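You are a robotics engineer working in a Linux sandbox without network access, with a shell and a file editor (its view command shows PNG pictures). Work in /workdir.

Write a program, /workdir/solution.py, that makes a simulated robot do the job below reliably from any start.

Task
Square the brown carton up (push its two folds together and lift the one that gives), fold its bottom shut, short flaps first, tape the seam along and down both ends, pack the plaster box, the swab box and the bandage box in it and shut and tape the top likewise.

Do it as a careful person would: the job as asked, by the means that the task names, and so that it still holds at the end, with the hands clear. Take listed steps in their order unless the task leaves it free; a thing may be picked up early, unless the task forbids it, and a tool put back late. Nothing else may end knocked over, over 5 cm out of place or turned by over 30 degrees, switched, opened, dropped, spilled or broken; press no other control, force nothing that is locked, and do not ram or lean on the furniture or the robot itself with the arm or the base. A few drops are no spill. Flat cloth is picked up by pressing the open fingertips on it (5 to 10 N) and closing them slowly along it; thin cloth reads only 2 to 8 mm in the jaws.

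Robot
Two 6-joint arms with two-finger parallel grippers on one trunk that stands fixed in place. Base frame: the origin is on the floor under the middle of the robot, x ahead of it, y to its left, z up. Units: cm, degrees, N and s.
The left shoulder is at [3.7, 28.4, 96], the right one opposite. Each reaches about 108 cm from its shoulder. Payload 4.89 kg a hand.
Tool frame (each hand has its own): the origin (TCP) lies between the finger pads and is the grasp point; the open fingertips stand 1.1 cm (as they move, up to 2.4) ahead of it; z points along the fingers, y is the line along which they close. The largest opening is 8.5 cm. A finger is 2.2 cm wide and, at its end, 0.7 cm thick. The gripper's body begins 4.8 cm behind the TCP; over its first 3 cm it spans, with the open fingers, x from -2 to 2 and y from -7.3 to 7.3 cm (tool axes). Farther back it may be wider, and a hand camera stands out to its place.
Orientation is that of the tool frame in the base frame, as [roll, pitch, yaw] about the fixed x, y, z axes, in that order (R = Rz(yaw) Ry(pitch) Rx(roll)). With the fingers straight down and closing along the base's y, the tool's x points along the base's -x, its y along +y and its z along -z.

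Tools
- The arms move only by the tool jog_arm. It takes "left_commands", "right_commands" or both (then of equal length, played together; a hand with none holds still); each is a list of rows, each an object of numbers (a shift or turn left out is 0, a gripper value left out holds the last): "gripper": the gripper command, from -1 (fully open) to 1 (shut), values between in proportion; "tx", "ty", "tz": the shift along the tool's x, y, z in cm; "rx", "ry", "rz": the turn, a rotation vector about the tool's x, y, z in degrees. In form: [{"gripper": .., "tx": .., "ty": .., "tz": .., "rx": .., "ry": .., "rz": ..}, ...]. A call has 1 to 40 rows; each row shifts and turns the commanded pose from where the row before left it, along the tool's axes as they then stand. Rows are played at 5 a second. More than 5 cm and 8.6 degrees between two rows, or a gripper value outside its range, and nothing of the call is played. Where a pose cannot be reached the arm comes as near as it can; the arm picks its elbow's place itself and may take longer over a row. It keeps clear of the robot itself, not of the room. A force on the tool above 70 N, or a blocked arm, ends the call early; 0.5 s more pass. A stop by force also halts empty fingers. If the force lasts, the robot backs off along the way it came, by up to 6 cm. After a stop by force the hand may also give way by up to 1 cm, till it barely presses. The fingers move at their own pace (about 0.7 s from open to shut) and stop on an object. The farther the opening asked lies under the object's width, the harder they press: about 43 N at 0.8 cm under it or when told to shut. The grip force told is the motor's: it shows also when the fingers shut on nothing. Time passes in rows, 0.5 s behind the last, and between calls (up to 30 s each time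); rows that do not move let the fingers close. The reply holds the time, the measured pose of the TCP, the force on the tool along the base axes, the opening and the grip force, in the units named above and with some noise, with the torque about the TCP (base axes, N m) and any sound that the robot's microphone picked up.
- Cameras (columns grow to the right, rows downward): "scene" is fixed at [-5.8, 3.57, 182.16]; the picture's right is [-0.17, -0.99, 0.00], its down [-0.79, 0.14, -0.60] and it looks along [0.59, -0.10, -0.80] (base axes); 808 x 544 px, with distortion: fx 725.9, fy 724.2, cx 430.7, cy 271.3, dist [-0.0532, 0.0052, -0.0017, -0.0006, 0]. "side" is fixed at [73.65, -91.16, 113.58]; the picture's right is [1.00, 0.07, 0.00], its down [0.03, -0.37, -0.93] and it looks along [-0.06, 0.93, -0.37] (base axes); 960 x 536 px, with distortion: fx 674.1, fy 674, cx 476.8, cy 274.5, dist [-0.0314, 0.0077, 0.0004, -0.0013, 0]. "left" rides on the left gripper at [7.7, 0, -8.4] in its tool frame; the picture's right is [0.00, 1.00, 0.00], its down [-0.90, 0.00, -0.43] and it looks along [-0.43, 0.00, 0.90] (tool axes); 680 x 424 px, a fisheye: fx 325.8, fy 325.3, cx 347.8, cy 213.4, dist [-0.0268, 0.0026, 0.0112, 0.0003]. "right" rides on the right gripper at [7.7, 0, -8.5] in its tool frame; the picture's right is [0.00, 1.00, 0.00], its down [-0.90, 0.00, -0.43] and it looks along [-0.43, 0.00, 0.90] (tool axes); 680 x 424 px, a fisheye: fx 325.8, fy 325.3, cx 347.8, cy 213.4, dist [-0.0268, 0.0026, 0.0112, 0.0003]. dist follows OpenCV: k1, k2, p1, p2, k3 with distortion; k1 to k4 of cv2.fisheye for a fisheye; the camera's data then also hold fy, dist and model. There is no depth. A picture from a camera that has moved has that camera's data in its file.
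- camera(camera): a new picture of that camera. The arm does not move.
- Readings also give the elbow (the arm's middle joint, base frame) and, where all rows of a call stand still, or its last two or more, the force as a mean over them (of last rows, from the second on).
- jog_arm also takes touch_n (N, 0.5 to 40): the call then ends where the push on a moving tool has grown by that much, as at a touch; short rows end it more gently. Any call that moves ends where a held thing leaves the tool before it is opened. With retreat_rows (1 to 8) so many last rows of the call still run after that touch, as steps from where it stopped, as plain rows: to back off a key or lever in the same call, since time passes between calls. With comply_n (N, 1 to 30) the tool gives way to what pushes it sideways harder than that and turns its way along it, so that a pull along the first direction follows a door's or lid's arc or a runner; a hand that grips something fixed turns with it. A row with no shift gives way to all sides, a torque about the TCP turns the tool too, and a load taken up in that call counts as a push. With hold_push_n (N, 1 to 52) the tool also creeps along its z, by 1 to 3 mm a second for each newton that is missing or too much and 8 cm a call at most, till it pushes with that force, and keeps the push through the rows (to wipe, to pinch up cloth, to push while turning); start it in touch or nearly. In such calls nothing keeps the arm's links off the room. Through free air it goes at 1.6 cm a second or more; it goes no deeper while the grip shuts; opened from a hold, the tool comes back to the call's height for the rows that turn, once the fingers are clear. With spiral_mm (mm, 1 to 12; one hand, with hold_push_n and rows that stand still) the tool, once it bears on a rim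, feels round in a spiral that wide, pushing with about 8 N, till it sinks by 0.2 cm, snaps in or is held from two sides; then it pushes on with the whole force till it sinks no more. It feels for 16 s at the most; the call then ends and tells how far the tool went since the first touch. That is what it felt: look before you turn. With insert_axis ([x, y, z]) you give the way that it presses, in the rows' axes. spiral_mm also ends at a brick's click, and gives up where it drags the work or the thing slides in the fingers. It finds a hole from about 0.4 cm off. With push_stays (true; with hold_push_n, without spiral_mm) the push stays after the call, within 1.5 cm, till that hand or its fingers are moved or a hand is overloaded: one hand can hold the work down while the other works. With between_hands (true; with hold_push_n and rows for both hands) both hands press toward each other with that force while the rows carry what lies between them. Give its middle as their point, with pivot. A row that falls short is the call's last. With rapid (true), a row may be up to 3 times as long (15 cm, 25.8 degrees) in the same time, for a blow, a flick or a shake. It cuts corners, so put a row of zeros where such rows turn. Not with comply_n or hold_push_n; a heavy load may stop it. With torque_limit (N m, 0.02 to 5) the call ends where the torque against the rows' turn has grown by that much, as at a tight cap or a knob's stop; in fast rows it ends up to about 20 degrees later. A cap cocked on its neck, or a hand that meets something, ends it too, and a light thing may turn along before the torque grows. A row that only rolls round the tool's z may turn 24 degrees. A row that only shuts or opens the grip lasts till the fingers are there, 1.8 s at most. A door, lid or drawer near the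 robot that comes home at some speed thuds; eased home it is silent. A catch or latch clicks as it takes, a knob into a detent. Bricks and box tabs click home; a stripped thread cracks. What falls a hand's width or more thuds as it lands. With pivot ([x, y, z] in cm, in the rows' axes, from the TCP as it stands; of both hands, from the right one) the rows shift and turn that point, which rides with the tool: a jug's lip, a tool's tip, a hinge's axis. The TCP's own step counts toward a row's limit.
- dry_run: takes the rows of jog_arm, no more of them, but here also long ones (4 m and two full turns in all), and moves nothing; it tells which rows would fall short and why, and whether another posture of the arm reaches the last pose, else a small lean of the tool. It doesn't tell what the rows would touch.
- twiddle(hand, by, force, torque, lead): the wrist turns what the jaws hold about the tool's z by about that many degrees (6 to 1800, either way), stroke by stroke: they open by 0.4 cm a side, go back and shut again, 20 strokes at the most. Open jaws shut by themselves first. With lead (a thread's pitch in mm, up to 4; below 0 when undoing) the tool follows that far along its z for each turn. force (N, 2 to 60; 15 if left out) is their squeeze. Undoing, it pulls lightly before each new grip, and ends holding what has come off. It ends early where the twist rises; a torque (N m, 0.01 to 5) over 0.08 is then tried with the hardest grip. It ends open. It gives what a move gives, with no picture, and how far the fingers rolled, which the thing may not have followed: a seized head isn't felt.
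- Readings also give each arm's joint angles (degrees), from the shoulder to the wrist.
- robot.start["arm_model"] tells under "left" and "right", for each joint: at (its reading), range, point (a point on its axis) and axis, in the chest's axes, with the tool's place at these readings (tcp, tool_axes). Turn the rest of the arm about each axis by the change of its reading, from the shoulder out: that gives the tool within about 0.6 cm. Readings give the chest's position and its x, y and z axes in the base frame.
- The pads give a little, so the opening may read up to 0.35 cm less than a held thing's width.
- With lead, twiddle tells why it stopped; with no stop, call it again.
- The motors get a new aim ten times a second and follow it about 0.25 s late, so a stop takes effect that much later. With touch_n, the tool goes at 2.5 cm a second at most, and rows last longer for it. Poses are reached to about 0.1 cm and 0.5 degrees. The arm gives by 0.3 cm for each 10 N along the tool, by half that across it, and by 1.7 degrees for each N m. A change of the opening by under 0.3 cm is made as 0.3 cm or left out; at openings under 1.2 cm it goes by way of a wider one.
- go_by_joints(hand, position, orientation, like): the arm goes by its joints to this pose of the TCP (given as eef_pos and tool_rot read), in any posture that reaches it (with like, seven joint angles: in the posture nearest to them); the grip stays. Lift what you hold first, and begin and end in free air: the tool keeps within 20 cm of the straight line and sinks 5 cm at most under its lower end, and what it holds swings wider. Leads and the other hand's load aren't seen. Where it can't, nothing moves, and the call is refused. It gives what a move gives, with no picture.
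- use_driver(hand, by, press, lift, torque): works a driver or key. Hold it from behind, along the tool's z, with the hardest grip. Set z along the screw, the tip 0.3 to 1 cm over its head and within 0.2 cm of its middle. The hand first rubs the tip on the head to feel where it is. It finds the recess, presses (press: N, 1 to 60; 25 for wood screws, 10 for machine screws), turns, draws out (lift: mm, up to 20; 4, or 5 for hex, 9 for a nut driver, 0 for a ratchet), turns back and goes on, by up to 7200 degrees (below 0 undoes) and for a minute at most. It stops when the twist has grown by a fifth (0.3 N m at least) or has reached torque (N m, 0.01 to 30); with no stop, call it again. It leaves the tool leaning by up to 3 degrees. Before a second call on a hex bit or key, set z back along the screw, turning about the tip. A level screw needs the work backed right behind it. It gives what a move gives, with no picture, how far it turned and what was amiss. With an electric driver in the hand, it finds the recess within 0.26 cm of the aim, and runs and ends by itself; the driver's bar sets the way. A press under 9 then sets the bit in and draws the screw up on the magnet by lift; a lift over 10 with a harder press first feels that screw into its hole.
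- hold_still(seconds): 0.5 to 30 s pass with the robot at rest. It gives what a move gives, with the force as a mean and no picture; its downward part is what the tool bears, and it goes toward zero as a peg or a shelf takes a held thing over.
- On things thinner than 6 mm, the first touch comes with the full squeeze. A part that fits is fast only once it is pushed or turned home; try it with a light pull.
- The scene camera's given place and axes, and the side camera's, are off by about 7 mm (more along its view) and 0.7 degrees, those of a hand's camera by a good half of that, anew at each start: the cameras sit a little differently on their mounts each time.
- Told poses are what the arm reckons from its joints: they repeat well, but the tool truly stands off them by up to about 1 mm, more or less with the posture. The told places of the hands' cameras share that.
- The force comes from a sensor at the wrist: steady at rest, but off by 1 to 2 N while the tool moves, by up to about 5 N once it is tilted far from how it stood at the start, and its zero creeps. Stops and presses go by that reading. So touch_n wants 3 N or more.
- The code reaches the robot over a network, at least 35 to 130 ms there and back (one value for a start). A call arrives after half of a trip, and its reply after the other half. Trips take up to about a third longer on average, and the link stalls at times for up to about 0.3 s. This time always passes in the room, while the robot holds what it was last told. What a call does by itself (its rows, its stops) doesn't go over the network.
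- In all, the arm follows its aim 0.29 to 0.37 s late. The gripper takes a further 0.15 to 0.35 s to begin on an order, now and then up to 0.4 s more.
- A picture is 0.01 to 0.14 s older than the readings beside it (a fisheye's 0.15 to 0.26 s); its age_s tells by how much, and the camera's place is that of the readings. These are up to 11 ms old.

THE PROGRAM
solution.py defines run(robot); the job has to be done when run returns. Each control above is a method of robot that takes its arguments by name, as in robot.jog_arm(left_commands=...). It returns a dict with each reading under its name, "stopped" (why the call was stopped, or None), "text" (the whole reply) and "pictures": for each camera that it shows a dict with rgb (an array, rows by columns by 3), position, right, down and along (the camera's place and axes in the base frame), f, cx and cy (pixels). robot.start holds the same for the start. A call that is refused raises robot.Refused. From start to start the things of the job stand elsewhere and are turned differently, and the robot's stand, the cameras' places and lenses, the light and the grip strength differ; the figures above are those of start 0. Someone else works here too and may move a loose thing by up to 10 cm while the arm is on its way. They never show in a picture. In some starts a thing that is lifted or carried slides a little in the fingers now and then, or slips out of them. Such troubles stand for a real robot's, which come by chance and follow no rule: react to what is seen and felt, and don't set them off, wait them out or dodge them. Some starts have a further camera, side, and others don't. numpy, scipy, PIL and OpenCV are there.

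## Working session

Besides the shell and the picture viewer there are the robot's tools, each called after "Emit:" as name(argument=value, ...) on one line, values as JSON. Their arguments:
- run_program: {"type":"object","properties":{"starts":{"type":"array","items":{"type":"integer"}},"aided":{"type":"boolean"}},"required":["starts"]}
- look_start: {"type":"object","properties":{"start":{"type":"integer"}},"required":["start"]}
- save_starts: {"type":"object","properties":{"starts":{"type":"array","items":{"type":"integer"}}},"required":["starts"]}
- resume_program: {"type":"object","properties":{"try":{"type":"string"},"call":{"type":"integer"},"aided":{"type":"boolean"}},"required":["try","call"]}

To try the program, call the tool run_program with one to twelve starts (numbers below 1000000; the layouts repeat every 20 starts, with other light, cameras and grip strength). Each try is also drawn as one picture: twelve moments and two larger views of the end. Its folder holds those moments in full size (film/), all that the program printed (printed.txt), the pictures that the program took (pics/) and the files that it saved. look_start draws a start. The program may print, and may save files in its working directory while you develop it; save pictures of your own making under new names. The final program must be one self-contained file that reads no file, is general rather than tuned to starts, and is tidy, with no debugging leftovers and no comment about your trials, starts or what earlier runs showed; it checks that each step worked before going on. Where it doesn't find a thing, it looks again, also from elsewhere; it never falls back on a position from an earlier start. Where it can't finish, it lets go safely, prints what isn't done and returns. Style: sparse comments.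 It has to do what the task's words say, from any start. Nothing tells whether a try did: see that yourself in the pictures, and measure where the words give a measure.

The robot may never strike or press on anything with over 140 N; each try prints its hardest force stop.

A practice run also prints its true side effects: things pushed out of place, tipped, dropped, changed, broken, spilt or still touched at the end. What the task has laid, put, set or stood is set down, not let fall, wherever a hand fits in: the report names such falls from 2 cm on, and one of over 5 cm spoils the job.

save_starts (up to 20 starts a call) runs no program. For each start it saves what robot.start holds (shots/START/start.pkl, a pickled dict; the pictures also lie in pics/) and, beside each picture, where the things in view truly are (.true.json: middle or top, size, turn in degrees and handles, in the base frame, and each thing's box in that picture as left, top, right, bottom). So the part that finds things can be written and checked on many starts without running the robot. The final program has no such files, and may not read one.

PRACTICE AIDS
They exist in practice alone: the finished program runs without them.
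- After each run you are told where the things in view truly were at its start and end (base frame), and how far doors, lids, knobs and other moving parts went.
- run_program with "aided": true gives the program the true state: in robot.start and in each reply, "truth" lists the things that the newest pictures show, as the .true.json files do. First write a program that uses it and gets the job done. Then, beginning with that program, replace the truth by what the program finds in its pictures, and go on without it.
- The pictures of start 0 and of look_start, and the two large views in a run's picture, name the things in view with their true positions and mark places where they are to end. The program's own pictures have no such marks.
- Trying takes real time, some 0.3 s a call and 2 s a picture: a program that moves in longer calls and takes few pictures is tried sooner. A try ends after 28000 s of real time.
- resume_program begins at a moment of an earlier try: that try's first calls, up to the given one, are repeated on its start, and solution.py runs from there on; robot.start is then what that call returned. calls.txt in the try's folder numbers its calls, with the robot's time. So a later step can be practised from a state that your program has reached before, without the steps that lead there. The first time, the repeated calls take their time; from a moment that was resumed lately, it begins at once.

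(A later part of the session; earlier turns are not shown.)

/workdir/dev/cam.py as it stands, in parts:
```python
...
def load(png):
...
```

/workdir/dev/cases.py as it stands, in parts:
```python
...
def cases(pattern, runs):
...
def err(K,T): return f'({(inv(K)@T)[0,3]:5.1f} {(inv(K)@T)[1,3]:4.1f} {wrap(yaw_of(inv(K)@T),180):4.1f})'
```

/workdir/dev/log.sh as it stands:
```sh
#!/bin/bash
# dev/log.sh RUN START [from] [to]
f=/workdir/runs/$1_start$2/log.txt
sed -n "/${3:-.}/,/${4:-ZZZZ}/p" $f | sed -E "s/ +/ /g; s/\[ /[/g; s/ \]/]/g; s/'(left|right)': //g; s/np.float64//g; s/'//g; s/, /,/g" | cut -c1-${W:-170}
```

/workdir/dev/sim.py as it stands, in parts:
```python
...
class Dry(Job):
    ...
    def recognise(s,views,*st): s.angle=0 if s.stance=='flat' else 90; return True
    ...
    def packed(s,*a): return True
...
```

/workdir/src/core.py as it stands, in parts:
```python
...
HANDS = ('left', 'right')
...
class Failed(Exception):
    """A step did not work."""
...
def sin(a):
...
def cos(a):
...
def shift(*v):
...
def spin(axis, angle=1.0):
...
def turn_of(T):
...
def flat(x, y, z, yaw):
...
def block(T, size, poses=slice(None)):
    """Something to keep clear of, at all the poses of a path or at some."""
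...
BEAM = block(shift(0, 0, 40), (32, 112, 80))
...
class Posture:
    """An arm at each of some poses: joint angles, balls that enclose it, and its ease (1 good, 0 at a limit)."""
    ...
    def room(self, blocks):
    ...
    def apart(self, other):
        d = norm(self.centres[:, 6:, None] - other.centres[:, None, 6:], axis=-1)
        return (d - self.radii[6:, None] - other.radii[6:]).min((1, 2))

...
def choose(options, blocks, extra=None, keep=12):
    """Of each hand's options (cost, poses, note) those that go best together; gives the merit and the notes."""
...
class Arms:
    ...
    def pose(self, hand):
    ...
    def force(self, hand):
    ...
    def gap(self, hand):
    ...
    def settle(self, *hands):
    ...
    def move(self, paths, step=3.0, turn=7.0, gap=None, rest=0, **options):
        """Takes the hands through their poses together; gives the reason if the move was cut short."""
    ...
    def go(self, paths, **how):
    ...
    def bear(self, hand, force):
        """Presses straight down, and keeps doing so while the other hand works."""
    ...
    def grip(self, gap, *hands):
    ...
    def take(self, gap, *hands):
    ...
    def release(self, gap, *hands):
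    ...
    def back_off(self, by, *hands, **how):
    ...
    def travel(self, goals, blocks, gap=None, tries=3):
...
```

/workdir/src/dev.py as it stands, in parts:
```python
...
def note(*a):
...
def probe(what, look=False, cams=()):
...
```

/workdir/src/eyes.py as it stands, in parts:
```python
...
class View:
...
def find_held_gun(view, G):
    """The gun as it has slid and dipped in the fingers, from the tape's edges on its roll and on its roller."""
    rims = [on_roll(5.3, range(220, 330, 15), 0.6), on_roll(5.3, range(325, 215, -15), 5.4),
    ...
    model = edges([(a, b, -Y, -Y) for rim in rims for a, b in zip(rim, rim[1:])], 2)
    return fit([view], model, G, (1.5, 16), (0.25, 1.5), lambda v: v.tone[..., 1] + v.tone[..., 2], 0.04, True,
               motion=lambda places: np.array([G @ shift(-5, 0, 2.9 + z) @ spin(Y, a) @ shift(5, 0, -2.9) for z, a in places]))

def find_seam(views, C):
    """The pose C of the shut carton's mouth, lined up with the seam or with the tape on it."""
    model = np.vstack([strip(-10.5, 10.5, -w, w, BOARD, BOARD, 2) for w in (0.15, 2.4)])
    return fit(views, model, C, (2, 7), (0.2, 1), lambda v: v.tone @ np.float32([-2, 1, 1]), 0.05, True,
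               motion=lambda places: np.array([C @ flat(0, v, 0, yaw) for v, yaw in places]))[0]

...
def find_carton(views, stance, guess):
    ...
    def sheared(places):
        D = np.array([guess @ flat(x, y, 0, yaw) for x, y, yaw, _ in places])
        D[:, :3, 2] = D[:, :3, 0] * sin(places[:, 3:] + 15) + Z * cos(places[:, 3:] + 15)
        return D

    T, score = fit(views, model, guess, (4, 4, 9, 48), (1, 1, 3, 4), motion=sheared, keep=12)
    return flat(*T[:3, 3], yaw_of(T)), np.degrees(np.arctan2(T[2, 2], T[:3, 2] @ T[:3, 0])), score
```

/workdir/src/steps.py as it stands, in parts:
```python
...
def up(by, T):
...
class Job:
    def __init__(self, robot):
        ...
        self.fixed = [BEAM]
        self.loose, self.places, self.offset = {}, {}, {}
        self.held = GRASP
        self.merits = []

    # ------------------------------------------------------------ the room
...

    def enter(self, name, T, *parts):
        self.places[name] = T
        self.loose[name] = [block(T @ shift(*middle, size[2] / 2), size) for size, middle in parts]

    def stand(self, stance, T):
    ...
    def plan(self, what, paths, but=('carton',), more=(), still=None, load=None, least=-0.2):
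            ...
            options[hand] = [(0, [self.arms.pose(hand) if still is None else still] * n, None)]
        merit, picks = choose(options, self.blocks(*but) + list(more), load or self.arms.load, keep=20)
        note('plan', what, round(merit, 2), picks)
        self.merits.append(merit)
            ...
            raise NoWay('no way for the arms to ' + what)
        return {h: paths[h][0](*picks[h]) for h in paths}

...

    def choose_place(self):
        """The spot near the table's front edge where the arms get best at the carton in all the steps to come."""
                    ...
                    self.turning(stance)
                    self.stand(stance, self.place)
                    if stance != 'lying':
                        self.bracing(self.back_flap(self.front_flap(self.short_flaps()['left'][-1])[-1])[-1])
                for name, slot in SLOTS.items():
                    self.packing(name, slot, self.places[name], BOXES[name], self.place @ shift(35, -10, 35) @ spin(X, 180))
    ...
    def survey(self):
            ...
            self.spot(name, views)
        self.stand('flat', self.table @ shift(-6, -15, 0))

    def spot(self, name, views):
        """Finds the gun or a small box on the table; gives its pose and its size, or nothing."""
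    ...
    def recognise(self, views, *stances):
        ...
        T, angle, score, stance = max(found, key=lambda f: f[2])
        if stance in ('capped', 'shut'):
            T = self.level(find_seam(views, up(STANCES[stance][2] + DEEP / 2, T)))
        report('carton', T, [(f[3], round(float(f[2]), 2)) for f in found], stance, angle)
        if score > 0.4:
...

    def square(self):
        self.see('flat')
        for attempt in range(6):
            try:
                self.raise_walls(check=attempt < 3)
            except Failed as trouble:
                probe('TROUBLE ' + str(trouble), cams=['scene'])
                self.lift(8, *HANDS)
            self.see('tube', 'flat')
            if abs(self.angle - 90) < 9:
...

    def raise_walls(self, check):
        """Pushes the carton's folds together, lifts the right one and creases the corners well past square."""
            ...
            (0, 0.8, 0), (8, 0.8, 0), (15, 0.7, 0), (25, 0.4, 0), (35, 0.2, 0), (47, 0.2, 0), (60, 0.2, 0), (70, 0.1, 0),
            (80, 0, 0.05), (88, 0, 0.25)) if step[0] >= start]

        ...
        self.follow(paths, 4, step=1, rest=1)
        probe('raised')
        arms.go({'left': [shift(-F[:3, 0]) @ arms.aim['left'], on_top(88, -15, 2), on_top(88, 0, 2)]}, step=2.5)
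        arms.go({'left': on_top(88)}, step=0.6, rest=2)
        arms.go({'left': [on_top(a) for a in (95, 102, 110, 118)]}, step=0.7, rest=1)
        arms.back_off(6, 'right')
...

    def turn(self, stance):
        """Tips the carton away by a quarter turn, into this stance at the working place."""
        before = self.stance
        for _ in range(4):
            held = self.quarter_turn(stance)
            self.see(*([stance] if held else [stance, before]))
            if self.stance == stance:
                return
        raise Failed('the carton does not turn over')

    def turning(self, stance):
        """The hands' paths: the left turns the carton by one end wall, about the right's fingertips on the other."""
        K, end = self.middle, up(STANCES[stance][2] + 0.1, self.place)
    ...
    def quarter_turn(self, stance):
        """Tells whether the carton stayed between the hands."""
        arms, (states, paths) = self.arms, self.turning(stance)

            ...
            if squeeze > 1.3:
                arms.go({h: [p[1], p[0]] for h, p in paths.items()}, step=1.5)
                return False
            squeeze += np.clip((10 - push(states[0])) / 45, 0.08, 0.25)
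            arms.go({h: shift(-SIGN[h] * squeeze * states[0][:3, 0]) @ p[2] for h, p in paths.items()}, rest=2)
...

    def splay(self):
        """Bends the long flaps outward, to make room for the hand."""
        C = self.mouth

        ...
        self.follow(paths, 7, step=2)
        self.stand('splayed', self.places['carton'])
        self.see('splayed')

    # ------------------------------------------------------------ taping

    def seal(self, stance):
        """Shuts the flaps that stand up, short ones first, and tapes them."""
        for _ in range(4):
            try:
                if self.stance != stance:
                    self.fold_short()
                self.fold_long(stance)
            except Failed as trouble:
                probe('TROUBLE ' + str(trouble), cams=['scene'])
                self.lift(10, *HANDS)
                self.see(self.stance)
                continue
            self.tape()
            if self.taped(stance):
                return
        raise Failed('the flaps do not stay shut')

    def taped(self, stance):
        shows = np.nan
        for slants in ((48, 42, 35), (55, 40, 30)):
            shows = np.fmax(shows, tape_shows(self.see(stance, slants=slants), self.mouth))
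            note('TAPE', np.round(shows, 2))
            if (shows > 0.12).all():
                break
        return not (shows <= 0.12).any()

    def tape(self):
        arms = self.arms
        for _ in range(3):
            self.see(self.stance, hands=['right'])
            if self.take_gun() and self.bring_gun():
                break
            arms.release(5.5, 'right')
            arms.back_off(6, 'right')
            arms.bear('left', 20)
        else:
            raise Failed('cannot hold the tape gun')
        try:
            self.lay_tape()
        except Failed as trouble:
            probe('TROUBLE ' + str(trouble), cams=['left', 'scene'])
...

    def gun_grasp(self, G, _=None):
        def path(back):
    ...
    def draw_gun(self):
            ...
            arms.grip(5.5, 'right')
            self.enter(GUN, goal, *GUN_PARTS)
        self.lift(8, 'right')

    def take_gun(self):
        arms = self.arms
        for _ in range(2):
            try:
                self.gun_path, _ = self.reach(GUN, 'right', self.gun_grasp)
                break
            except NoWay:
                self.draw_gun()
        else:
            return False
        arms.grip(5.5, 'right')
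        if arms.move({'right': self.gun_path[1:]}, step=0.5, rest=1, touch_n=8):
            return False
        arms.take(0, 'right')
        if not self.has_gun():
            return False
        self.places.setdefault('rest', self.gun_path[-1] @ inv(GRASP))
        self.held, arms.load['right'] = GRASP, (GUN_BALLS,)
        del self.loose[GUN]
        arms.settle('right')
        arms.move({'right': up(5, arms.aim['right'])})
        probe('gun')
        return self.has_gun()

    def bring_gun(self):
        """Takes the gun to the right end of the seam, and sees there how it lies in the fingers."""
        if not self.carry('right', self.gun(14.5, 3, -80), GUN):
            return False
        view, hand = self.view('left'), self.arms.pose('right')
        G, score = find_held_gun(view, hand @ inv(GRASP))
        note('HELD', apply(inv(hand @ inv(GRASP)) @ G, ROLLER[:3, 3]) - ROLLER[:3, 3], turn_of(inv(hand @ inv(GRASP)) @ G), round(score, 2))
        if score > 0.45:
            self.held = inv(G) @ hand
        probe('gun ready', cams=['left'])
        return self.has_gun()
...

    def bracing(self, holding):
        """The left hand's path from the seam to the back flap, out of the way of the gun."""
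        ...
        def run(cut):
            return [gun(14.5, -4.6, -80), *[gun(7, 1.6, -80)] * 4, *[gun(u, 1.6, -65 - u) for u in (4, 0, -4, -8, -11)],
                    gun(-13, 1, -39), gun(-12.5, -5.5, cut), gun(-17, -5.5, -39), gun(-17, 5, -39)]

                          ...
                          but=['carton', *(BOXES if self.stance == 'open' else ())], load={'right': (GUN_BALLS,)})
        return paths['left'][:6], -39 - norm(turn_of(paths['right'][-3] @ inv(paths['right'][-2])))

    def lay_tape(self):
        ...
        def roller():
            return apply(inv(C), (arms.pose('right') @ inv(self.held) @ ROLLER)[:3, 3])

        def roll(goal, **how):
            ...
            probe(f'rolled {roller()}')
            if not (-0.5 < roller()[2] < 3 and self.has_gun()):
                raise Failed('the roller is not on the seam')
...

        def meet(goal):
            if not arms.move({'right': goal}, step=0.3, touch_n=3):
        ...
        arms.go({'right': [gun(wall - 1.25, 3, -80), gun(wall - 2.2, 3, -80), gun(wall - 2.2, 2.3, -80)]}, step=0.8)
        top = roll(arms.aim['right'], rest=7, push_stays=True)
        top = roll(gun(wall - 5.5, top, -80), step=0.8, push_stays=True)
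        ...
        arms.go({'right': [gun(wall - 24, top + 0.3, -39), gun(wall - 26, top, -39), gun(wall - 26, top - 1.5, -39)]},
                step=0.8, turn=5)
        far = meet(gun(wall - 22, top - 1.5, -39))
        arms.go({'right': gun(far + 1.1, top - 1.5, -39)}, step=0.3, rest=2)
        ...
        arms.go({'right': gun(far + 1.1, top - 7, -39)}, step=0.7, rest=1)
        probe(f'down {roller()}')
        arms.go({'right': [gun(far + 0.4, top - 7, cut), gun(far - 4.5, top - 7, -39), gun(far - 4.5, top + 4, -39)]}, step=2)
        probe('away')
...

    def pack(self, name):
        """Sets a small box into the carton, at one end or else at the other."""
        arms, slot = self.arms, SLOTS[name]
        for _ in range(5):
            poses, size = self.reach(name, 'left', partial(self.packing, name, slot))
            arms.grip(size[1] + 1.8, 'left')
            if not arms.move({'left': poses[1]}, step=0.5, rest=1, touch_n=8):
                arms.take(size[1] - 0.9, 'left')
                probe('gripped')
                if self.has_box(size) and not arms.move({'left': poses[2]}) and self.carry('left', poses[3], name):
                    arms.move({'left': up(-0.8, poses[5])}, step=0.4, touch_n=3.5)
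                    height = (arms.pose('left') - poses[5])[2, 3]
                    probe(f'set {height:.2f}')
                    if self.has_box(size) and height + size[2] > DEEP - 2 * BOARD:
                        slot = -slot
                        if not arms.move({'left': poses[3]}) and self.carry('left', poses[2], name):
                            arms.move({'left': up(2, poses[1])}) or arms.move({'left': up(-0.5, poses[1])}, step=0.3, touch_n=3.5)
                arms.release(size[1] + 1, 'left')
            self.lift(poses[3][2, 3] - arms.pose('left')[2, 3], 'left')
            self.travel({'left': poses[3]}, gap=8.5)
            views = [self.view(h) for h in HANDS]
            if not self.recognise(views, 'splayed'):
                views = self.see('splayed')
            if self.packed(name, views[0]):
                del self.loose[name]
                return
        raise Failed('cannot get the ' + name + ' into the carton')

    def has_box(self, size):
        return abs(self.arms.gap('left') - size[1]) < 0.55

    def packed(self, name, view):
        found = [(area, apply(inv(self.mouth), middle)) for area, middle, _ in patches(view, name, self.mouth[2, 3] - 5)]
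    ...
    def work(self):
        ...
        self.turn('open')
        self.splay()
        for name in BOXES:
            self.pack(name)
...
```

```bash
cd /workdir; cat > /tmp/a.py <<'E'
exec(open('/workdir/dev/vis.py').read())
for f in ('042_start9/view_027','042_start15/view_083'):
    D=pickle.load(open(f'/workdir/runs/{f}.pkl','rb')); T=D['poses']['right']
    P=Posture('right',[shift(0,0,z)@T for z in (-6,-3,0,2,5)]); print(P.q.round(0),P.ease)
    L=Posture('left',[D['poses']['left']]*5); print(P.apart(L), P.room([BEAM]))
    print(T[:3,3], D['poses']['left'][:3,3])
    d=norm(P.centres[:,:,None]-L.centres[:,None],axis=-1)-P.radii[:,None]-L.radii
    print([np.unravel_index(x.argmin(),x.shape) for x in d][2], d.min((1,2)))
E
python3 /tmp/a.py; tail -5 runs/042_start9/calls.txt; ls runs/042_start9/film
```

```text
[[ 48.  32. 108. 192. 130. 144.]
 [ 48.  29. 107. 188. 130. 144.]
 [ 48.  26. 106. 184. 130. 144.]
 [ 48.  24. 105. 182. 130. 144.]
 [ 48.  22. 103. 177. 130. 144.]] [2.68 2.68 2.68 2.68 2.68]
[11.05  9.66  8.7   8.33  8.24] [17.2  17.44 17.64 17.75 17.9 ]
[ 53.51   7.51 104.51] [75.62 -7.44 90.59]
(np.int64(18), np.int64(4)) [6.11 4.9  4.2  3.81 2.94]
[[ 40.  36. 111. 197. 131. 159.]
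 [ 40.  32. 111. 193. 131. 159.]
 [ 40.  29. 110. 189. 131. 159.]
 [ 40.  27. 110. 186. 131. 159.]
 [ 40.  24. 108. 182. 131. 159.]] [1.5 1.5 1.5 1.5 1.5]
[7.09 7.09 7.7  8.41 8.98] [16.89 17.19 17.44 17.59 17.78]
[58.92 -1.63 99.36] [ 70.97 -15.39  84.34]
(np.int64(18), np.int64(5)) [5.99 4.35 3.18 2.73 2.6 ]
91 248.0 s camera
92 249.1 s jog_arm
93 249.2 s camera
94 249.3 s camera
95 249.5 s camera
00_0s.png
01_25s.png
02_37s.png
03_64s.png
04_84s.png
05_106s.png
06_125s.png
07_152s.png
08_173s.png
09_209s.png
10_238s.png
11_250s.png
```

```bash
cd /workdir; W=200 dev/log.sh 042 13 "^.away" "^TAPE" | head -16| sed -E 's/stopped in row ([0-9]+).*/stop\1/' ; grep -h -A3 "DROPPED" runs/0[34]*/log.txt | cut -c1-150 | head; cat dev/sim.py
```

```text
[away] t=206.1 snap | l [-3.82 7.72 18.78] F [-3.5 -1.2 19.7] g 8.51 | r [-30.11 -0.1 37.05] F [0.8 0.5 -2.9] g 2.21
[DROPPED] t=214.1 stop38
 moved red tape gun [24.6 -12.6 -31.8] tilt 0 t None
 moved brown carton [1.7 0. 0.] tilt 90 t None
 STATE backB=90 backT=7 frontB=90 leftB=90 rightB=90 rightW=88 walls [0.49 1.69 12.43] 2.6
 gun in hand [-2.69 -4.49 -5.18] 0
SEE #22 red tape gun at [37.6 -13.] 81 err [-0.32 -0.2] 0.5 1.0 
SEE #23 red tape gun at [37.2 -14.] 81 err [-1.31 0.03] 0.0 1.0 
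[gun] t=236.5 | l [-3.82 7.75 18.78] F [-2.7 -1.3 18.7] g 8.51 | r [44.66 3.43 7.68] F [0.9 1.6 -3.] g 2.21
[gun down] t=243.5 | l [-3.81 7.75 18.78] F [-3.2 -1.4 18.7] g 8.51 | r [40.65 6.83 2.82] F [1.5 0.7 2.3] g 2.21
SEE #25 carton at [-5.4 -20.5] 2 err [0.23 -0.23] 0.2 [(capped,0.61)] capped 90 backB=90 frontB=90 leftB=90 rightB=90 rightW=88
TAPE [0.26 0.27 0.25 0.4 0.41 0.41 0.42 0.42 0.42 0.42 0.42 0.43 0.28 0.27 0.26]
[away] t=571.4 | l [-3.7 7.6 11.48] F [-2.3 -5.3 19.8] g 8.61 | r [-30.17 0.21 29.87] F [0.3 0.2 -2.9] g 2.21
[gun down] t=582.5 stop6
 moved red tape gun [26.5 -6. -24.5] tilt 0 t None
 moved plaster box [1.3 0.3 0.] tilt 0 t None
[DROPPED] t=214.1 stopped in row 38 (right hand): the held thing left the tool; the commanded pose is now the measured one  | l [-3.84  7.75 18.79] F 
    moved red tape gun [ 24.6 -12.6 -31.8] tilt 0 t None
    moved brown carton [1.7 0.  0. ] tilt 90 t None
    STATE backB=90 backT=7 frontB=90 leftB=90 rightB=90 rightW=88 walls [ 0.49  1.69 12.43] 2.6
"""kinematic dry run: python3 dev/sim.py [layouts]; env P='du=.. dyaw=..', WHY='plan name'"""
import sys,os,itertools; sys.path.insert(0,'/workdir/dev')
from fake import *
src=''.join(open(f'/workdir/src/{n}.py').read() for n in ('core','eyes','steps','dev'))
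g={}; exec(compile(src,'sol','exec'),g); globals().update({k:v for k,v in g.items() if not k.startswith('__')})
g['find_held_gun']=lambda v,G:(G,1)
g['flat_has_moved']=lambda *a:False
g['probe']=g['report']=lambda *a,**k:{}
DEV.update({k:float(v) for k,v in (p.split('=') for p in os.environ.get('P','').split())})
LS=pickle.load(open('/workdir/dev/leaflets.pkl','rb'))
GUNS={4:(31,-12.3,95),5:(33,-10,101),6:(32.3,-4.8,83),8:(31,-9.2,81),9:(32.5,-3.9,86),12:(32,-7,80),14:(33,-12,100),15:(32,-6,76),19:(33,-10,90)}
class Dry(Job):
    def view(s,*a): return None
    def survey(s):
        s.furnish(LS[s.i]); s.edge=29.3; s.touched=True; L=s.table
        s.look({h: apply(L, (SIGN[h] * 30, -16, 0)) for h in HANDS}, 45, (5, 15, -5))
        for n in (GUN,*BOXES): s.spot(n,None)
        c=LAY[s.i]['brown carton']; s.stand('flat',flat(*c['centre'][:2],72,c['yaw']))
    def spot(s,name,views):
        t=LAY[s.i]['red tape gun' if name==GUN else name]; T=flat(*t['centre'][:2],72,t['yaw'])
        if name==GUN and hasattr(s,'place'): T=s.places[GUN]
        elif name==GUN and s.i in GUNS: u,v,a=GUNS[s.i]; T=s.table@flat(u,v,0,a)
        s.enter(name,T,*(GUN_PARTS if name==GUN else [(t['size'],(0,0))])); return T,t['size']
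    def recognise(s,views,*st): s.angle=0 if s.stance=='flat' else 90; return True
    def choose_place(s):
        s.choosing=1; Job.choose_place(s); s.choosing=0
    def feel_table(s,T): pass
    def has_box(s,z): return True
    def taped(s,*a): return True
    def packed(s,*a): return True
    def plan(self,what,paths,but=('carton',),more=(),still=None,load=None,**k):
        if os.environ.get('WHY','~') in what and not getattr(self,'choosing',0):
            blocks=self.blocks(*but)+list(more)
            names=['beam','table','wall','rail','leaflet']+[n for n in self.loose if n not in but for _ in self.loose[n]]+['more']*len(more)
            for hand,(path,*ch) in paths.items():
                R=[]
                for how in itertools.product(*ch):
                    p=Posture(hand,path(*how),(load or self.arms.load).get(hand,())); R.append((p.merit(blocks),how,p))
                m,how,p=max(R,key=lambda r:r[0])
                kk=p.ease.argmin(); rooms=[p.room([b]) for b in blocks]; j=int(np.argmin([r.min() for r in rooms]))
                print(f'   {what} {hand} merit {m:.2f} {how} ease {p.ease[kk]:.2f}@{kk}/{len(p.ease)} q={p.q[kk].round().astype(int)} room {rooms[j].min():.1f} {names[j]}@{rooms[j].argmin()}')
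        return Job.plan(self,what,paths,but,more,still,load,**k)
def dry(i,V=False,limit=.4):
    out=[]; g['note']=lambda *a:out.append(' '.join(map(str,a)).replace("'left': ",'').replace("'right': ",'')) if a[0] in('route','PLACE') or a[0]=='plan' and (V or a[2]<limit) and not getattr(DEV['job'],'choosing',0) else None
    r=Fake(i); job=DEV['job']=Dry(r); job.i=i
    try: job.work()
    except Failed as e: out.append('FAILED '+str(e))
    P={h:Posture(h,r.log[h]) for h in r.log}
    print(i,'rows',r.rows,'ease',*[f'{P[h].ease.min():.2f}' for h in P],'room',*[f"{P[h].room(job.fixed).min():.1f}" for h in P],'apart %.1f'%P['left'].apart(P['right']).min(),'|',' | '.join(o if V else o.split('{')[0].replace('plan ','') for o in out),flush=True)
if __name__=='__main__':
    for i in map(int,sys.argv[1:]) if len(sys.argv)>1 else range(20): dry(i,bool(os.environ.get('V')))
```

```bash
cd /workdir
python3 - <<'E'
import re
p='/workdir/src/eyes.py'; s=open(p).read()
s=s.replace('''    """The gun as it has slid and dipped in the fingers, from the tape's edges on its roll and on its roller."""''','''    """The gun as it has dipped in the fingers, from the tape's edges on its roll and on its roller."""''')
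s=s.replace('''    return fit([view], model, G, (1.5, 16), (0.25, 1.5), lambda v: v.tone[..., 1] + v.tone[..., 2], 0.04, True,
               motion=lambda places: np.array([G @ shift(-5, 0, 2.9 + z) @ spin(Y, a) @ shift(5, 0, -2.9) for z, a in places]))''',
'''    return fit([view], model, G, (4.5,), (0.25,), lambda v: v.tone[..., 1] + v.tone[..., 2], 0.04, True,
               motion=lambda dips: np.array([G @ shift(-5, 0, 2.9) @ spin(Y, 3 * d) @ shift(5, 0, -2.9) for d, in dips]))''')
s=s.replace('''    model = np.vstack([strip(-10.5, 10.5, -w, w, BOARD, BOARD, 2) for w in (0.15, 2.4)])
    return fit(views, model, C, (2, 7), (0.2, 1), lambda v: v.tone @ np.float32([-2, 1, 1]), 0.05, True,
               motion=lambda places: np.array([C @ flat(0, v, 0, yaw) for v, yaw in places]))[0]''',
'''    found = [fit(views, strip(-10.5, 10.5, -w, w, BOARD, BOARD, 2), C, (1, 6), (0.2, 1), lambda v: v.tone @ np.float32([-2, 1, 1]),
                 0.05, True, motion=lambda places: np.array([C @ flat(0, v, 0, yaw) for v, yaw in places])) for w in (0.15, 2.4)]
    return max(found, key=lambda f: f[1])[0]''')
s=s.replace("(4, 4, 9, 48), (1, 1, 3, 4)","(11, 4, 9, 48), (1, 1, 3, 4)")
open(p,'w').write(s)
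E
cat > /tmp/a.py <<'E'
exec(open('/workdir/dev/vis.py').read()); exec(open('/workdir/dev/cases.py').read())
for name,st,vs,g,K,tr in cases('tube','04[12]'):
    t=time.time(); T,a,s=find_carton(vs,st,g); c=tr['brown carton']
    print(name,err(flat(*c['centre'],c['yaw']),T),f'{a:.0f} {s:.2f} true',tr['brown carton right wall']['now'],f'{time.time()-t:.1f}s')
o=[]
for name,st,vs,g,K,tr in cases('capped|shut','04[12]'):
    if K is None or np.ptp([v.place[2] for v in vs])<12: continue
    T,_,s=find_carton(vs,st,g); o.append(name+err(K,find_seam(vs,shift(0,0,STANCES[st][2]+DEEP/2)@T))[6:])
print(*o)
E
python3 /tmp/a.py
```

```text
041/10#11 (  0.1 -0.0  0.5) 89 0.54 true 88.2 5.2s
041/16#11 (  0.3 -0.1 -0.4) 88 0.54 true 88.2 5.0s
041/2#11 (  0.5 -0.1 -0.2) 90 0.54 true 88.4 4.9s
041/6#11 (  0.5  0.2  0.2) 89 0.55 true 88.0 5.0s
042/0#11 (  0.0  0.1  0.1) 88 0.57 true 88.2 5.1s
042/13#11 (  0.3 -0.5  1.0) 89 0.54 true 88.3 5.1s
042/15#11 (  0.4  0.0 -0.8) 90 0.55 true 87.9 5.1s
042/22#11 (  0.0  0.3  1.2) 89 0.52 true 88.4 5.3s
042/5#11 (  0.4 -0.0  0.1) 34 0.51 true 32.5 5.3s
042/5#13 ( 15.1 -0.2 -0.9) 82 0.43 true 18.5 5.5s
042/5#15 ( 15.2 -0.3 -0.9) 80 0.44 true 16.2 5.3s
042/5#17 ( 15.2 -0.3 -0.9) 80 0.44 true 16.1 5.5s
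042/5#19 ( 15.2 -0.1 -0.1) 103 0.41 true 16.1 5.4s
042/9#11 (  0.3  0.2 -0.0) 89 0.54 true 88.5 5.4s
041/10#15 -0.1 -0.1) 041/10#45 -0.1  0.2) 041/16#15  0.1 -0.5) 041/16#43  0.2 -0.8) 041/2#15 -0.1 -0.0) 041/6#15  0.3 -0.3) 041/6#44  0.2  0.3) 042/0#15  0.2 -1.1) 042/0#45  0.2  0.0) 042/13#15 -0.5  0.0) 042/13#47 -0.3  0.5) 042/13#57 -0.4 -0.3) 042/15#15 -0.1  0.0) 042/15#25  0.0  0.5) 042/15#53 -0.1 -0.8) 042/15#63 -0.5  0.3) 042/15#75  0.1 -0.2) 042/22#15  0.1  0.3) 042/22#43  0.1 -0.0) 042/22#53  0.2  0.7) 042/9#15  0.2  1.1)
```

```bash
cd /workdir; cp src/steps.py dev/steps_v3.py; python3 - <<'E'
def sub(p,pairs):
    s=open(p).read()
    for a,b in pairs:
        assert s.count(a)==1,(s.count(a),a)
        s=s.replace(a,b)
    open(p,'w').write(s)
sub('/workdir/src/core.py',[('''        d = norm(self.centres[:, 6:, None] - other.centres[:, None, 6:], axis=-1)
        return (d - self.radii[6:, None] - other.radii[6:]).min((1, 2))''',
'''        """The gap to the other arm, less the berth that the robot gives its upper arms."""
        mine, theirs = (p.radii + 3 * (np.arange(len(p.radii)) < 6) for p in (self, other))
        return (norm(self.centres[:, :, None] - other.centres[:, None], axis=-1) - mine[:, None] - theirs).min((1, 2))''')])
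sub('/workdir/src/eyes.py',[("sin(places[:, 3:] + 15) + Z * cos(places[:, 3:] + 15)","sin(places[:, 3:] + 32) + Z * cos(places[:, 3:] + 32)"),
("(11, 4, 9, 48)","(11, 4, 9, 52)"),
("T[:3, 2] @ T[:3, 0])), score","T[:3, 2] @ T[:3, 0])), score if score > 0.46 else 0")])
sub('/workdir/src/steps.py',[
("gun(-17, -5.5, -39), gun(-17, 5, -39)]","gun(-17, -5.5, -42), gun(-17, 5, -55)]"),
("gun(far - 4.5, top - 7, -39), gun(far - 4.5, top + 4, -39)]","gun(far - 4.5, top - 7, -42), gun(far - 4.5, top + 4, -55)]"),
("return paths['left'][:6], -39 - norm(turn_of(paths['right'][-3] @ inv(paths['right'][-2])))","return paths['left'][:6], -39 - norm(turn_of(paths['right'][-3] @ inv(paths['right'][-4])))"),
])
E
cat > /tmp/a.py <<'E'
exec(open('/workdir/dev/vis.py').read()); exec(open('/workdir/dev/cases.py').read())
for name,st,vs,g,K,tr in cases('tube','042'):
    t=time.time(); T,a,s=find_carton(vs,st,g); c=tr['brown carton']
    print(name,err(flat(*c['centre'],c['yaw']),T),f'{a:.0f} {s:.2f} true',tr['brown carton right wall']['now'],f'{time.time()-t:.1f}s')
o=[]
for name,st,vs,g,K,tr in cases('open|splayed','04[12]'):
    if int(name.split('#')[1])>38: continue
    o.append(f"{st[0]} {find_carton(vs,'open',g)[2]:.2f}/{find_carton(vs,'splayed',g)[2]:.2f}")
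print(' | '.join(o))
E
python3 /tmp/a.py & (python3 dev/sim.py 0 1 2 3 4 5 6 7 8 9 | cut -c1-260); wait
```

```text
0 rows 1956 ease 0.50 1.02 room 1.6 2.1 apart 1.6 | PLACE 0.44 [-11.  -18.3] -10
1 rows 1860 ease 1.28 1.20 room 2.2 2.1 apart 4.5 | PLACE 0.69 [ -8.  -20.1] 0
2 rows 1865 ease 1.21 1.11 room 1.4 2.1 apart 4.5 | PLACE 0.45 [ -8.  -20.1] 0
3 rows 2097 ease 1.28 -0.97 room 0.9 1.4 apart 3.6 | PLACE 0.1 [ -8.  -14.4] 48 | take the gun 0.35  | hold the carton from behind 0.23  | route -1.3 | turn the carton over 0.31  | fold the front flap 0.16  | take the gun 0.35  | route -0.46 | hold the carton 
4 rows 1893 ease 0.63 1.04 room 2.2 2.1 apart 4.5 | PLACE 0.54 [ -8.  -18.3] 10
5 rows 1944 ease 0.03 0.70 room 2.1 2.1 apart 3.1 | PLACE 0.29 [ -5.  -20.1] 0 | hold the carton from behind 0.3  | hold the carton from behind 0.29 
6 rows 1872 ease 0.88 1.01 room 3.4 2.1 apart 4.2 | PLACE 0.69 [ -8.  -20.1] 0
7 rows 1909 ease 1.40 1.22 room 2.8 2.1 apart 4.5 | PLACE 0.69 [ -8.  -20.1] 0
8 rows 1896 ease 0.92 0.63 room 3.2 2.1 apart 4.5 | PLACE 0.69 [ -8.  -20.1] 0
9 rows 1998 ease 0.02 0.31 room 3.5 2.1 apart 4.5 | square the carton 0.31  | square the carton 0.31  | PLACE 0.67 [ -8.  -20.1] 0 | take the gun -0.26  | take the gun -0.26  | take the gun -0.56 
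042/0#11 (  0.0  0.1  0.1) 88 0.57 true 88.2 5.9s
042/13#11 (  0.3 -0.5  1.0) 89 0.54 true 88.3 5.8s
042/15#11 (  0.4  0.0 -0.8) 90 0.55 true 87.9 5.7s
042/22#11 (  0.0  0.3  1.2) 89 0.52 true 88.4 5.7s
042/5#11 (  0.4 -0.0  0.1) 34 0.51 true 32.5 5.8s
042/5#13 ( 15.8 -1.2  6.8) 67 0.00 true 18.5 5.6s
042/5#15 ( 15.2 -0.3 -0.9) 80 0.00 true 16.2 5.6s
042/5#17 ( 15.2 -0.3 -0.9) 80 0.00 true 16.1 5.5s
042/5#19 ( 13.2 -0.0 -0.1) 74 0.00 true 16.1 5.4s
042/9#11 (  0.3  0.2 -0.0) 89 0.54 true 88.5 5.4s
o 0.58/0.55 | s 0.49/0.62 | s 0.50/0.68 | s 0.48/0.68 | o 0.58/0.50 | s 0.45/0.56 | s 0.46/0.59 | s 0.46/0.59 | o 0.62/0.47 | s 0.44/0.58 | s 0.47/0.62 | s 0.42/0.45 | o 0.57/0.49 | s 0.45/0.56 | s 0.47/0.62 | s 0.47/0.62 | o 0.61/0.56 | s 0.49/0.64 | s 0.47/0.66 | s 0.47/0.66 | o 0.58/0.50 | s 0.48/0.58 | s 0.47/0.65 | o 0.59/0.51 | s 0.49/0.57 | o 0.59/0.52 | s 0.44/0.60 | s 0.46/0.65 | s 0.50/0.63
```

```bash
cd /workdir; cat > dev/sub.py <<'E'
def sub(p,pairs):
    p=f'/workdir/src/{p}.py'; s=open(p).read()
    for a,b in pairs:
        if isinstance(a,tuple):
            assert s.count(a[0])==1,(s.count(a[0]),a); i=s.index(a[0]); j=s.index(a[1],i+1) if a[1] else len(s); s=s[:i]+b+s[j:]
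        else:
            assert s.count(a)==1,(s.count(a),a); s=s.replace(a,b)
    open(p,'w').write(s)
E
python3 - <<'E'
exec(open('/workdir/dev/sub.py').read())
sub('steps',[
('''        self.loose, self.places, self.offset = {}, {}, {}
        self.held = GRASP
        self.merits = []
''','''        self.loose, self.parts, self.places, self.homes, self.offset = {}, {}, {}, {}, {}
        self.held, self.merits, self.picks = {}, [], {}
'''),
('''    def enter(self, name, T, *parts):
        self.places[name] = T
        self.loose[name] = [block(T @ shift(*middle, size[2] / 2), size) for size, middle in parts]
''','''    def enter(self, name, T, *parts):
        self.places[name], self.parts[name] = T, parts or self.parts[name]
        self.loose[name] = [block(T @ shift(*middle, size[2] / 2), size) for size, middle in self.parts[name]]
'''),
('''        merit, picks = choose(options, self.blocks(*but) + list(more), load or self.arms.load, keep=20)
        note('plan', what, round(merit, 2), picks)''','''        merit, self.picks = choose(options, self.blocks(*but) + list(more), load or self.arms.load, keep=20)
        note('plan', what, round(merit, 2), self.picks)'''),
("paths[h][0](*picks[h])","paths[h][0](*self.picks[h])"),
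('''    def choose_place(self):''','''    def attempt(self, step, *arguments):
        """Tries a step, and takes the hands off the work if it fails."""
        try:
            step(*arguments)
            return True
        except Failed as trouble:
            probe('TROUBLE ' + str(trouble), cams=['scene'])
            self.lift(10, *HANDS)
            return False

    def pick_up(self, hand, name, load=()):
        """Notes that a hand holds a thing, and where that came from."""
        self.homes.setdefault(name, self.places[name])
        self.held[hand] = name, inv(self.places[name]) @ self.arms.aim[hand], self.arms.gap(hand)
        self.arms.load[hand] = load
        del self.loose[name]

    def holds(self, hand):
        return hand in self.held and abs(self.arms.gap(hand) - self.held[hand][2]) < 0.6

    def let_go(self, hand, by):
        self.arms.release(self.held.pop(hand)[2] + by if hand in self.held else 8.5, hand)

    def carry(self, hand, goal):
        """Takes a held thing through free air, and tells whether it is still in the fingers."""
        try:
            self.travel({hand: goal})
        except Failed as trouble:
            if 'left the tool' not in str(trouble):
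                raise
            probe('DROPPED', cams=['scene'])
        return self.holds(hand)

    def put_back(self, hand):
        """Sets a held thing down where it was taken, and tells whether it got there."""
        arms, (name, grasp, _) = self.arms, self.held[hand]
        T = self.homes[name] @ grasp
        if self.holds(hand) and self.carry(hand, up(5, T)):
            arms.move({hand: up(1.2, T)}, step=2, rest=1) or arms.move({hand: up(-0.4, T)}, step=0.2, touch_n=5)
        there = self.holds(hand)
        probe(f'{name} down')
        self.let_go(hand, 3.3)
        self.enter(name, self.homes[name])
        arms.settle(hand)
        clear = up(0.5, arms.aim[hand] @ shift(0, 0, -1.5))
        arms.move({hand: [clear, up(7.5, clear)]})
        return there

    def choose_place(self):'''),
('''        self.stand('flat', self.table @ shift(-6, -15, 0))
''','''        self.stand('flat', self.table @ shift(-6, -15, 0))
        self.see('flat')
'''),
('''        if stance in ('capped', 'shut'):
            T = self.level(find_seam(views, up(STANCES[stance][2] + DEEP / 2, T)))
''',''),
(("    def square(self):","    def raise_walls"),'''    def square(self):
        for attempt in range(7):
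            if self.stance == 'tube' and abs(self.angle - 90) < 9:
                return
            self.attempt(self.raise_walls, attempt < 3)
            self.see('tube', 'flat')
        raise Failed('the carton does not stay square')

'''),
("(80, 0, 0.05), (88, 0, 0.25))","(80, 0, 0.05), (88, 0, 0.3))"),
('''        probe('raised')
''','''        probe('raised')
        arms.bear('right', 13)
        probe('bearing')
'''),
(("    def turn(self, stance):","    def turning"),'''    def turn(self, stance):
        """Tips the carton away by a quarter turn, into this stance at the working place."""
        before = self.stance
        for _ in range(4):
            if before == 'tube':
                self.square()
            self.see(*([stance] if self.attempt(self.quarter_turn, stance) else [stance, before]))
            if self.stance == stance:
                return
        raise Failed('the carton does not turn over')

'''),
('''        """Tells whether the carton stayed between the hands."""
''',''),
('''                arms.go({h: [p[1], p[0]] for h, p in paths.items()}, step=1.5)
                return False
''','''                arms.go({h: p[1] for h, p in paths.items()}, step=1.5)
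                raise Failed('the carton is not between the hands')
'''),
('''        self.stand(stance, self.place)
        return held
''','''        self.stand(stance, self.place)
        if not held:
            raise Failed('the carton has slipped')
'''),
('''    def splay(self):
        """Bends the long flaps outward, to make room for the hand."""
''','''    def open_out(self):
        for _ in range(3):
            self.attempt(self.splay)
            self.see('splayed', 'open')
            if self.stance == 'splayed':
                return
        raise Failed('the flaps do not stay open')

    def splay(self):
        """Bends the long flaps outward, to make room for the hand."""
'''),
('''        self.stand('splayed', self.places['carton'])
        self.see('splayed')
''','''        self.stand('splayed', self.places['carton'])
'''),
(("    def seal(self, stance):","    def gun_grasp"),'''    def seal(self, stance):
        """Shuts the flaps that stand up, short ones first, and tapes them."""
        for _ in range(5):
            if (self.stance == stance or self.attempt(self.fold_short)) and self.attempt(self.fold_long, stance):
                self.tape()
                if self.taped(stance):
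                    return
            else:
                self.see(self.stance, stance)
        raise Failed('the flaps do not stay shut')

    def taped(self, stance):
        shows = np.nan
        for slants in ((48, 42, 35), (55, 40, 30)):
            shows = np.fmax(shows, tape_shows(self.see(stance, slants=slants), self.mouth))
            note('TAPE', np.round(shows, 2))
            if (shows > 0.12).all():
                break
        return not (shows <= 0.12).any()

    def tape(self):
        arms = self.arms
        for _ in range(4):
            self.stand(self.stance, self.level(find_seam(self.see(self.stance, hands=['right']), self.mouth)))
            report('carton', self.places['carton'], 0, 'seam', 0)
            if self.take_gun() and self.bring_gun():
                break
            self.let_go('right', 3.3)
            arms.back_off(6, 'right')
            arms.bear('left', 20)
        else:
            raise Failed('cannot hold the tape gun')
        if not self.attempt(self.lay_tape):
            self.lift(np.clip(self.mouth[2, 3] + 25 - arms.aim['right'][2, 3], 0, 10), 'right')
        for _ in range(3):
            if self.put_back('right') or not self.take_gun():
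                break
        self.lift(6, 'left')

    def gun(self, u, z, angle):
        """The right hand's pose with the gun's roller at this place in the plane of the seam."""
        grasp = self.held['right'][1] if 'right' in self.held else GRASP
        return self.mouth @ shift(u, 0, z) @ spin(X, 90) @ spin(Z, angle) @ inv(ROLLER) @ grasp

'''),
("            self.enter(GUN, goal, *GUN_PARTS)\n","            self.enter(GUN, goal)\n"),
(("    def take_gun(self):","    def bracing"),'''    def take_gun(self):
        arms = self.arms
        for _ in range(3):
            try:
                path, _ = self.reach(GUN, 'right', self.gun_grasp)
            except NoWay:
                self.draw_gun()
                continue
            arms.grip(5.5, 'right')
            if not arms.move({'right': path[1:]}, step=0.5, rest=1, touch_n=8):
                arms.take(0, 'right')
                if 1.7 < arms.gap('right') < 2.7:
                    self.pick_up('right', GUN, (GUN_BALLS,))
                    self.lift(5, 'right')
                    probe('gun')
                    if self.holds('right'):
                        return True
                self.let_go('right', 3.3)
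            self.lift(8, 'right')
        return False

    def bring_gun(self):
        """Takes the gun to the right end of the seam, and sees there how it lies in the fingers."""
        if not self.carry('right', self.gun(14.5, 3, -80)):
            return False
        view, hand = self.view('left'), self.arms.pose('right')
        G, score = find_held_gun(view, hand @ inv(GRASP))
        note('HELD', turn_of(inv(hand @ inv(GRASP)) @ G)[1].round(1), round(score, 2))
        if score > 0.45:
            self.held['right'] = GUN, inv(G) @ hand, self.held['right'][2]
        probe('gun ready', cams=['left'])
        return self.holds('right')

'''),
("return paths['left'][:6], -39 - norm(turn_of(paths['right'][-3] @ inv(paths['right'][-4])))","return paths['left'][:6], self.picks['right'][0]"),
("inv(self.held) @ ROLLER","inv(self.held['right'][1]) @ ROLLER"),
("roller()[2] < 3 and self.has_gun()","roller()[2] < 3 and self.holds('right')"),
(("        def meet(goal):","        top = roll(arms.aim['right'], rest=7"),'''        def meet(side, z, angle):
            """Presses the roller on an end wall; gives where it touched, and where it has to be aimed."""
            free = arms.force('right')
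            if not arms.move({'right': gun(side * 10, z, angle)}, step=0.3, touch_n=3):
                raise Failed('the roller does not meet the carton')
            touch, depth = roller()[0], 0
            for more in (1.25, 0.3, 0.3):
                depth += more
                arms.go({'right': gun(touch - side * depth, z, angle)}, step=0.3, rest=2)
                push = side * (arms.force('right') - free) @ C[:3, 0]
                if push > 5.8:
                    break
            probe(f'wall {touch:.2f} {depth:.2f} {push:.1f}N {roller()}')
            return touch, touch - side * depth

        brace, cut = self.bracing(arms.pose('left'))
        arms.go({'right': gun(14.5, -4.6, -80)}, step=2, rest=2)
        wall, aim = meet(1, -4.6, -80)
        arms.go({'right': [gun(aim, 3, -80), gun(wall - 2.2, 3, -80), gun(wall - 2.2, 2.3, -80)]}, step=0.8)
'''),
(("                step=0.8, turn=5)\n        far","        probe(f'down"),'''                step=0.8, turn=5, rest=2)
        far, aim = meet(-1, top - 1.5, -39)
        arms.go({'right': gun(aim + 0.15, top - 7, -39)}, step=0.7, rest=1)
'''),
(("    def pack(self, name):","    def packed"),'''    def pack(self, name):
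        """Sets a small box into the carton, at one end or else at the other."""
        arms, slot = self.arms, SLOTS[name]
        for _ in range(5):
            poses, size = self.reach(name, 'left', partial(self.packing, name, slot))
            arms.grip(size[1] + 1.8, 'left')
            if not arms.move({'left': poses[1]}, step=0.5, rest=1, touch_n=8):
                arms.take(size[1] - 0.9, 'left')
                probe('gripped')
                if abs(arms.gap('left') - size[1]) < 0.55:
                    self.pick_up('left', name)
                    if not arms.move({'left': poses[2]}) and self.carry('left', poses[3]):
                        arms.move({'left': up(-0.8, poses[5])}, step=0.4, touch_n=3.5)
                        height = (arms.pose('left') - poses[5])[2, 3]
                        probe(f'set {height:.2f}')
                        if self.holds('left') and height + size[2] > DEEP - 2 * BOARD:
                            slot = -slot
                            arms.move({'left': poses[3]})
                            self.put_back('left')
                            continue
                self.let_go('left', 1)
            self.lift(poses[3][2, 3] - arms.pose('left')[2, 3], 'left')
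            self.travel({'left': poses[3]}, gap=8.5)
            views = [self.view(h) for h in HANDS]
            if not self.recognise(views, 'splayed'):
                views = self.see('splayed')
            if self.packed(name, views[0]):
                self.loose.pop(name, None)
                return
        raise Failed('cannot get the ' + name + ' into the carton')

'''),
("        self.splay()\n        for name","        self.open_out()\n        for name"),
])
E
sed -i "s/    def has_box(s,z): return True//" dev/sim.py; cat dev/fake.py | head -60
```

```text
"""kinematic stand-in for the robot: follows rows exactly"""
import pickle,numpy as np,sys
from scipy.spatial.transform import Rotation as Rot
sys.path.insert(0,'/workdir/dev')
from arm import layouts
LAY=layouts()
for i,T in enumerate(LAY):
    if 'red tape gun' not in T:
        c=T['brown carton']; a=np.radians(-45); p=np.array(c['centre'][:2])+41*np.array([np.cos(a),np.sin(a)])+5*np.array([-np.sin(a),np.cos(a)])
        T['red tape gun']={'name':'red tape gun','centre':[*p,74.9],'yaw':45,'size':[30.7,12.5,5.8]}
class Fake:
    class Refused(Exception): pass
    def __init__(s,i):
        s.start=pickle.load(open(f'/workdir/shots/{i}/start.pkl','rb')); s.start['truth']=list(LAY[i].values()); s.now={k:v for k,v in s.start.items() if k!='pictures'}; s.rows=0; s.log={'left':[],'right':[]}
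    def jog_arm(s,left_commands=None,right_commands=None,**kw):
        for h,rows in(('left',left_commands),('right',right_commands)):
            p=np.array(s.now[h+'_eef_pos'],float); R=Rot.from_euler('xyz',s.now[h+'_tool_rot'],degrees=True)
            for r in rows or [{}]*len(left_commands or right_commands):
                t=[r.get(k,0) for k in('tx','ty','tz')]; w=[r.get(k,0) for k in('rx','ry','rz')]
                assert np.linalg.norm(t)<=5 and np.linalg.norm(w)<=8.6
                p=p+R.apply(t); R=R*Rot.from_rotvec(w,degrees=True); T=np.eye(4); T[:3,:3]=R.as_matrix(); T[:3,3]=p; s.log[h].append(T)
            s.now[h+'_eef_pos']=p; s.now[h+'_tool_rot']=R.as_euler('xyz',degrees=True)
        touch=kw.get('touch_n',9)<6 and len(left_commands or right_commands)<40
        if touch:
            for h,rows in(('left',left_commands),('right',right_commands)):
                if rows:
                    k=min(len(rows)-1,5); T=s.log[h][-k-1]; s.now[h+'_eef_pos']=T[:3,3]
        for h,rows in(('left',left_commands),('right',right_commands)):
            if rows and 'gripper' in rows[-1]:
                gap=(1-rows[-1]['gripper'])*4.25; s.now[h+'_finger_gap']=2.2 if h=='right' and gap==0 else gap+.7*(h=='left' and 4<gap<4.9)
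        gl,gr=s.now['left_finger_gap'],s.now['right_finger_gap']; s.n=getattr(s,'n',0)+1
        for h in s.log: s.now[h+'_ft_force']=[0,0,0]
        if sys._getframe(3).f_code.co_name!='travel' and sys._getframe(2).f_code.co_name!='travel' and (left_commands or [0])[-1:]==[{k:(left_commands or [{}])[-1].get(k) for k in (left_commands or [{}])[-1]}] and left_commands and abs(left_commands[-1]['tz'])<1e-6: s.k=getattr(s,'k',0)+10; s.now['left_ft_force']=[-s.k,s.k,s.k]
        elif left_commands and right_commands and gl>8 and gr>2 and sys._getframe(2).f_code.co_name!='travel': s.now['left_ft_force']=[0,0,9]
        s.rows+=len(left_commands or right_commands); s.now.update(stopped='touch' if touch else None,text='')
        return dict(s.now)
    def camera(s,camera): return dict(s.now)
```

```bash
cd /workdir; python3 - <<'E'
exec(open('/workdir/dev/sub.py').read())
sub('steps',[
('''            probe('DROPPED', cams=['scene'])
        return self.holds(hand)
''','''            probe('DROPPED', cams=['scene'])
        if not self.holds(hand):
            self.places[self.held[hand][0]] = self.level(shift(self.arms.aim[hand][:3, 3]))
        return self.holds(hand)
'''),
('''        self.let_go(hand, 3.3)
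        self.enter(name, self.homes[name])
''','''        self.let_go(hand, 3.3)
        if there:
            self.enter(name, self.homes[name])
'''),
])
s=open('/workdir/dev/sim.py').read()
s=s.replace("g['flat_has_moved']=","g['find_seam']=lambda v,C:C\ng['flat_has_moved']=")
open('/workdir/dev/sim.py','w').write(s)
s=open('/workdir/dev/fake.py').read()
s=s.replace("        s.rows+=","        if sys._getframe(3).f_code.co_name=='meet': s.now['right_ft_force']=[0,0,0]\n        s.rows+=")
open('/workdir/dev/fake.py','w').write(s)
E
python3 dev/sim.py 3 9 | cut -c1-600 & python3 dev/sim.py 5 13 | cut -c1-400; wait
```

```text
Traceback (most recent call last):
  File "/workdir/dev/sim.py", line 52, in <module>
    for i in map(int,sys.argv[1:]) if len(sys.argv)>1 else range(20): dry(i,bool(os.environ.get('V')))
                                                                      ~~~^^^^^^^^^^^^^^^^^^^^^^^^^^^^^
  File "/workdir/dev/sim.py", line 47, in dry
    try: job.work()
         ~~~~~~~~^^
  File "sol", line 1484, in work
  File "sol", line 996, in square
  File "sol", line 816, in attempt
  File "sol", line 1002, in raise_walls
AttributeError: 'Dry' object has no attribute 'angle'
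Traceback (most recent call last):
  File "/workdir/dev/sim.py", line 52, in <module>
    for i in map(int,sys.argv[1:]) if len(sys.argv)>1 else range(20): dry(i,bool(os.environ.get('V')))
                                                                      ~~~^^^^^^^^^^^^^^^^^^^^^^^^^^^^^
  File "/workdir/dev/sim.py", line 47, in dry
    try: job.work()
         ~~~~~~~~^^
  File "sol", line 1484, in work
  File "sol", line 996, in square
  File "sol", line 816, in attempt
  File "sol", line 1002, in raise_walls
AttributeError: 'Dry' object has no attribute 'angle'
```

```bash
cd /workdir; sed -i "s/s.stand('flat',flat(\*c\['centre'\]\[:2\],72,c\['yaw'\]))/&; s.see('flat')/" dev/sim.py; python3 dev/sim.py 3 9 | cut -c1-600 & python3 dev/sim.py 5 13 | cut -c1-400; wait
```

```text
3 rows 2143 ease 1.28 -0.96 room 0.9 1.4 apart 3.6 | PLACE 0.1 [ -8.  -14.4] 48 | take the gun 0.35  | hold the carton from behind 0.23  | route -1.3 | turn the carton over 0.31  | fold the front flap 0.16  | take the gun 0.35  | route -0.46 | hold the carton from behind 0.23  | route -1.36
9 rows 2044 ease 0.02 0.31 room 3.5 2.1 apart 4.5 | square the carton 0.31  | square the carton 0.31  | PLACE 0.67 [ -8.  -20.1] 0 | take the gun -0.26  | take the gun -0.26  | take the gun -0.56 
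5 rows 1990 ease 0.03 0.70 room 2.1 2.1 apart 3.1 | PLACE 0.29 [ -5.  -20.1] 0 | hold the carton from behind 0.3  | hold the carton from behind 0.29 
13 rows 1912 ease 1.69 1.00 room 1.5 2.1 apart 4.5 | PLACE 0.49 [ -8.  -20.1] 0
```

```bash
cd /workdir; python3 - <<'E'
exec(open('/workdir/dev/sub.py').read())
sub('steps',[
('''        arms.go({'right': [gun(far + 0.4, top - 7, cut), gun(far - 4.5, top - 7, -42), gun(far - 4.5, top + 4, -55)]}, step=2)
        probe('away')
''','''        arms.go({'right': [gun(far + 0.4, top - 7, cut), gun(far - 4.5, top - 7, -42), gun(far - 4.5, top + 4, -55)]}, step=2)
        probe('away')
        arms.go({'right': [gun(-10, top + 4, -55), gun(10, top + 4, -80)]})
'''),
])
E
V=1 python3 dev/sim.py 3 | tr '|' '\n' | grep -B1 -A1 -E "route|rows" | cut -c1-150
```

```text
3 rows 2001 ease 1.28 0.13 room 0.9 1.4 apart 3.6 
 plan look 1.0 {(5, 15, 0), (5, 15, 0)} 
--
 plan take the gun 0.35 {(0,), None} 
 route -0.46 
 plan hold the carton from behind 0.23 {((-30, 35), -7, 30), (-48,)}
```

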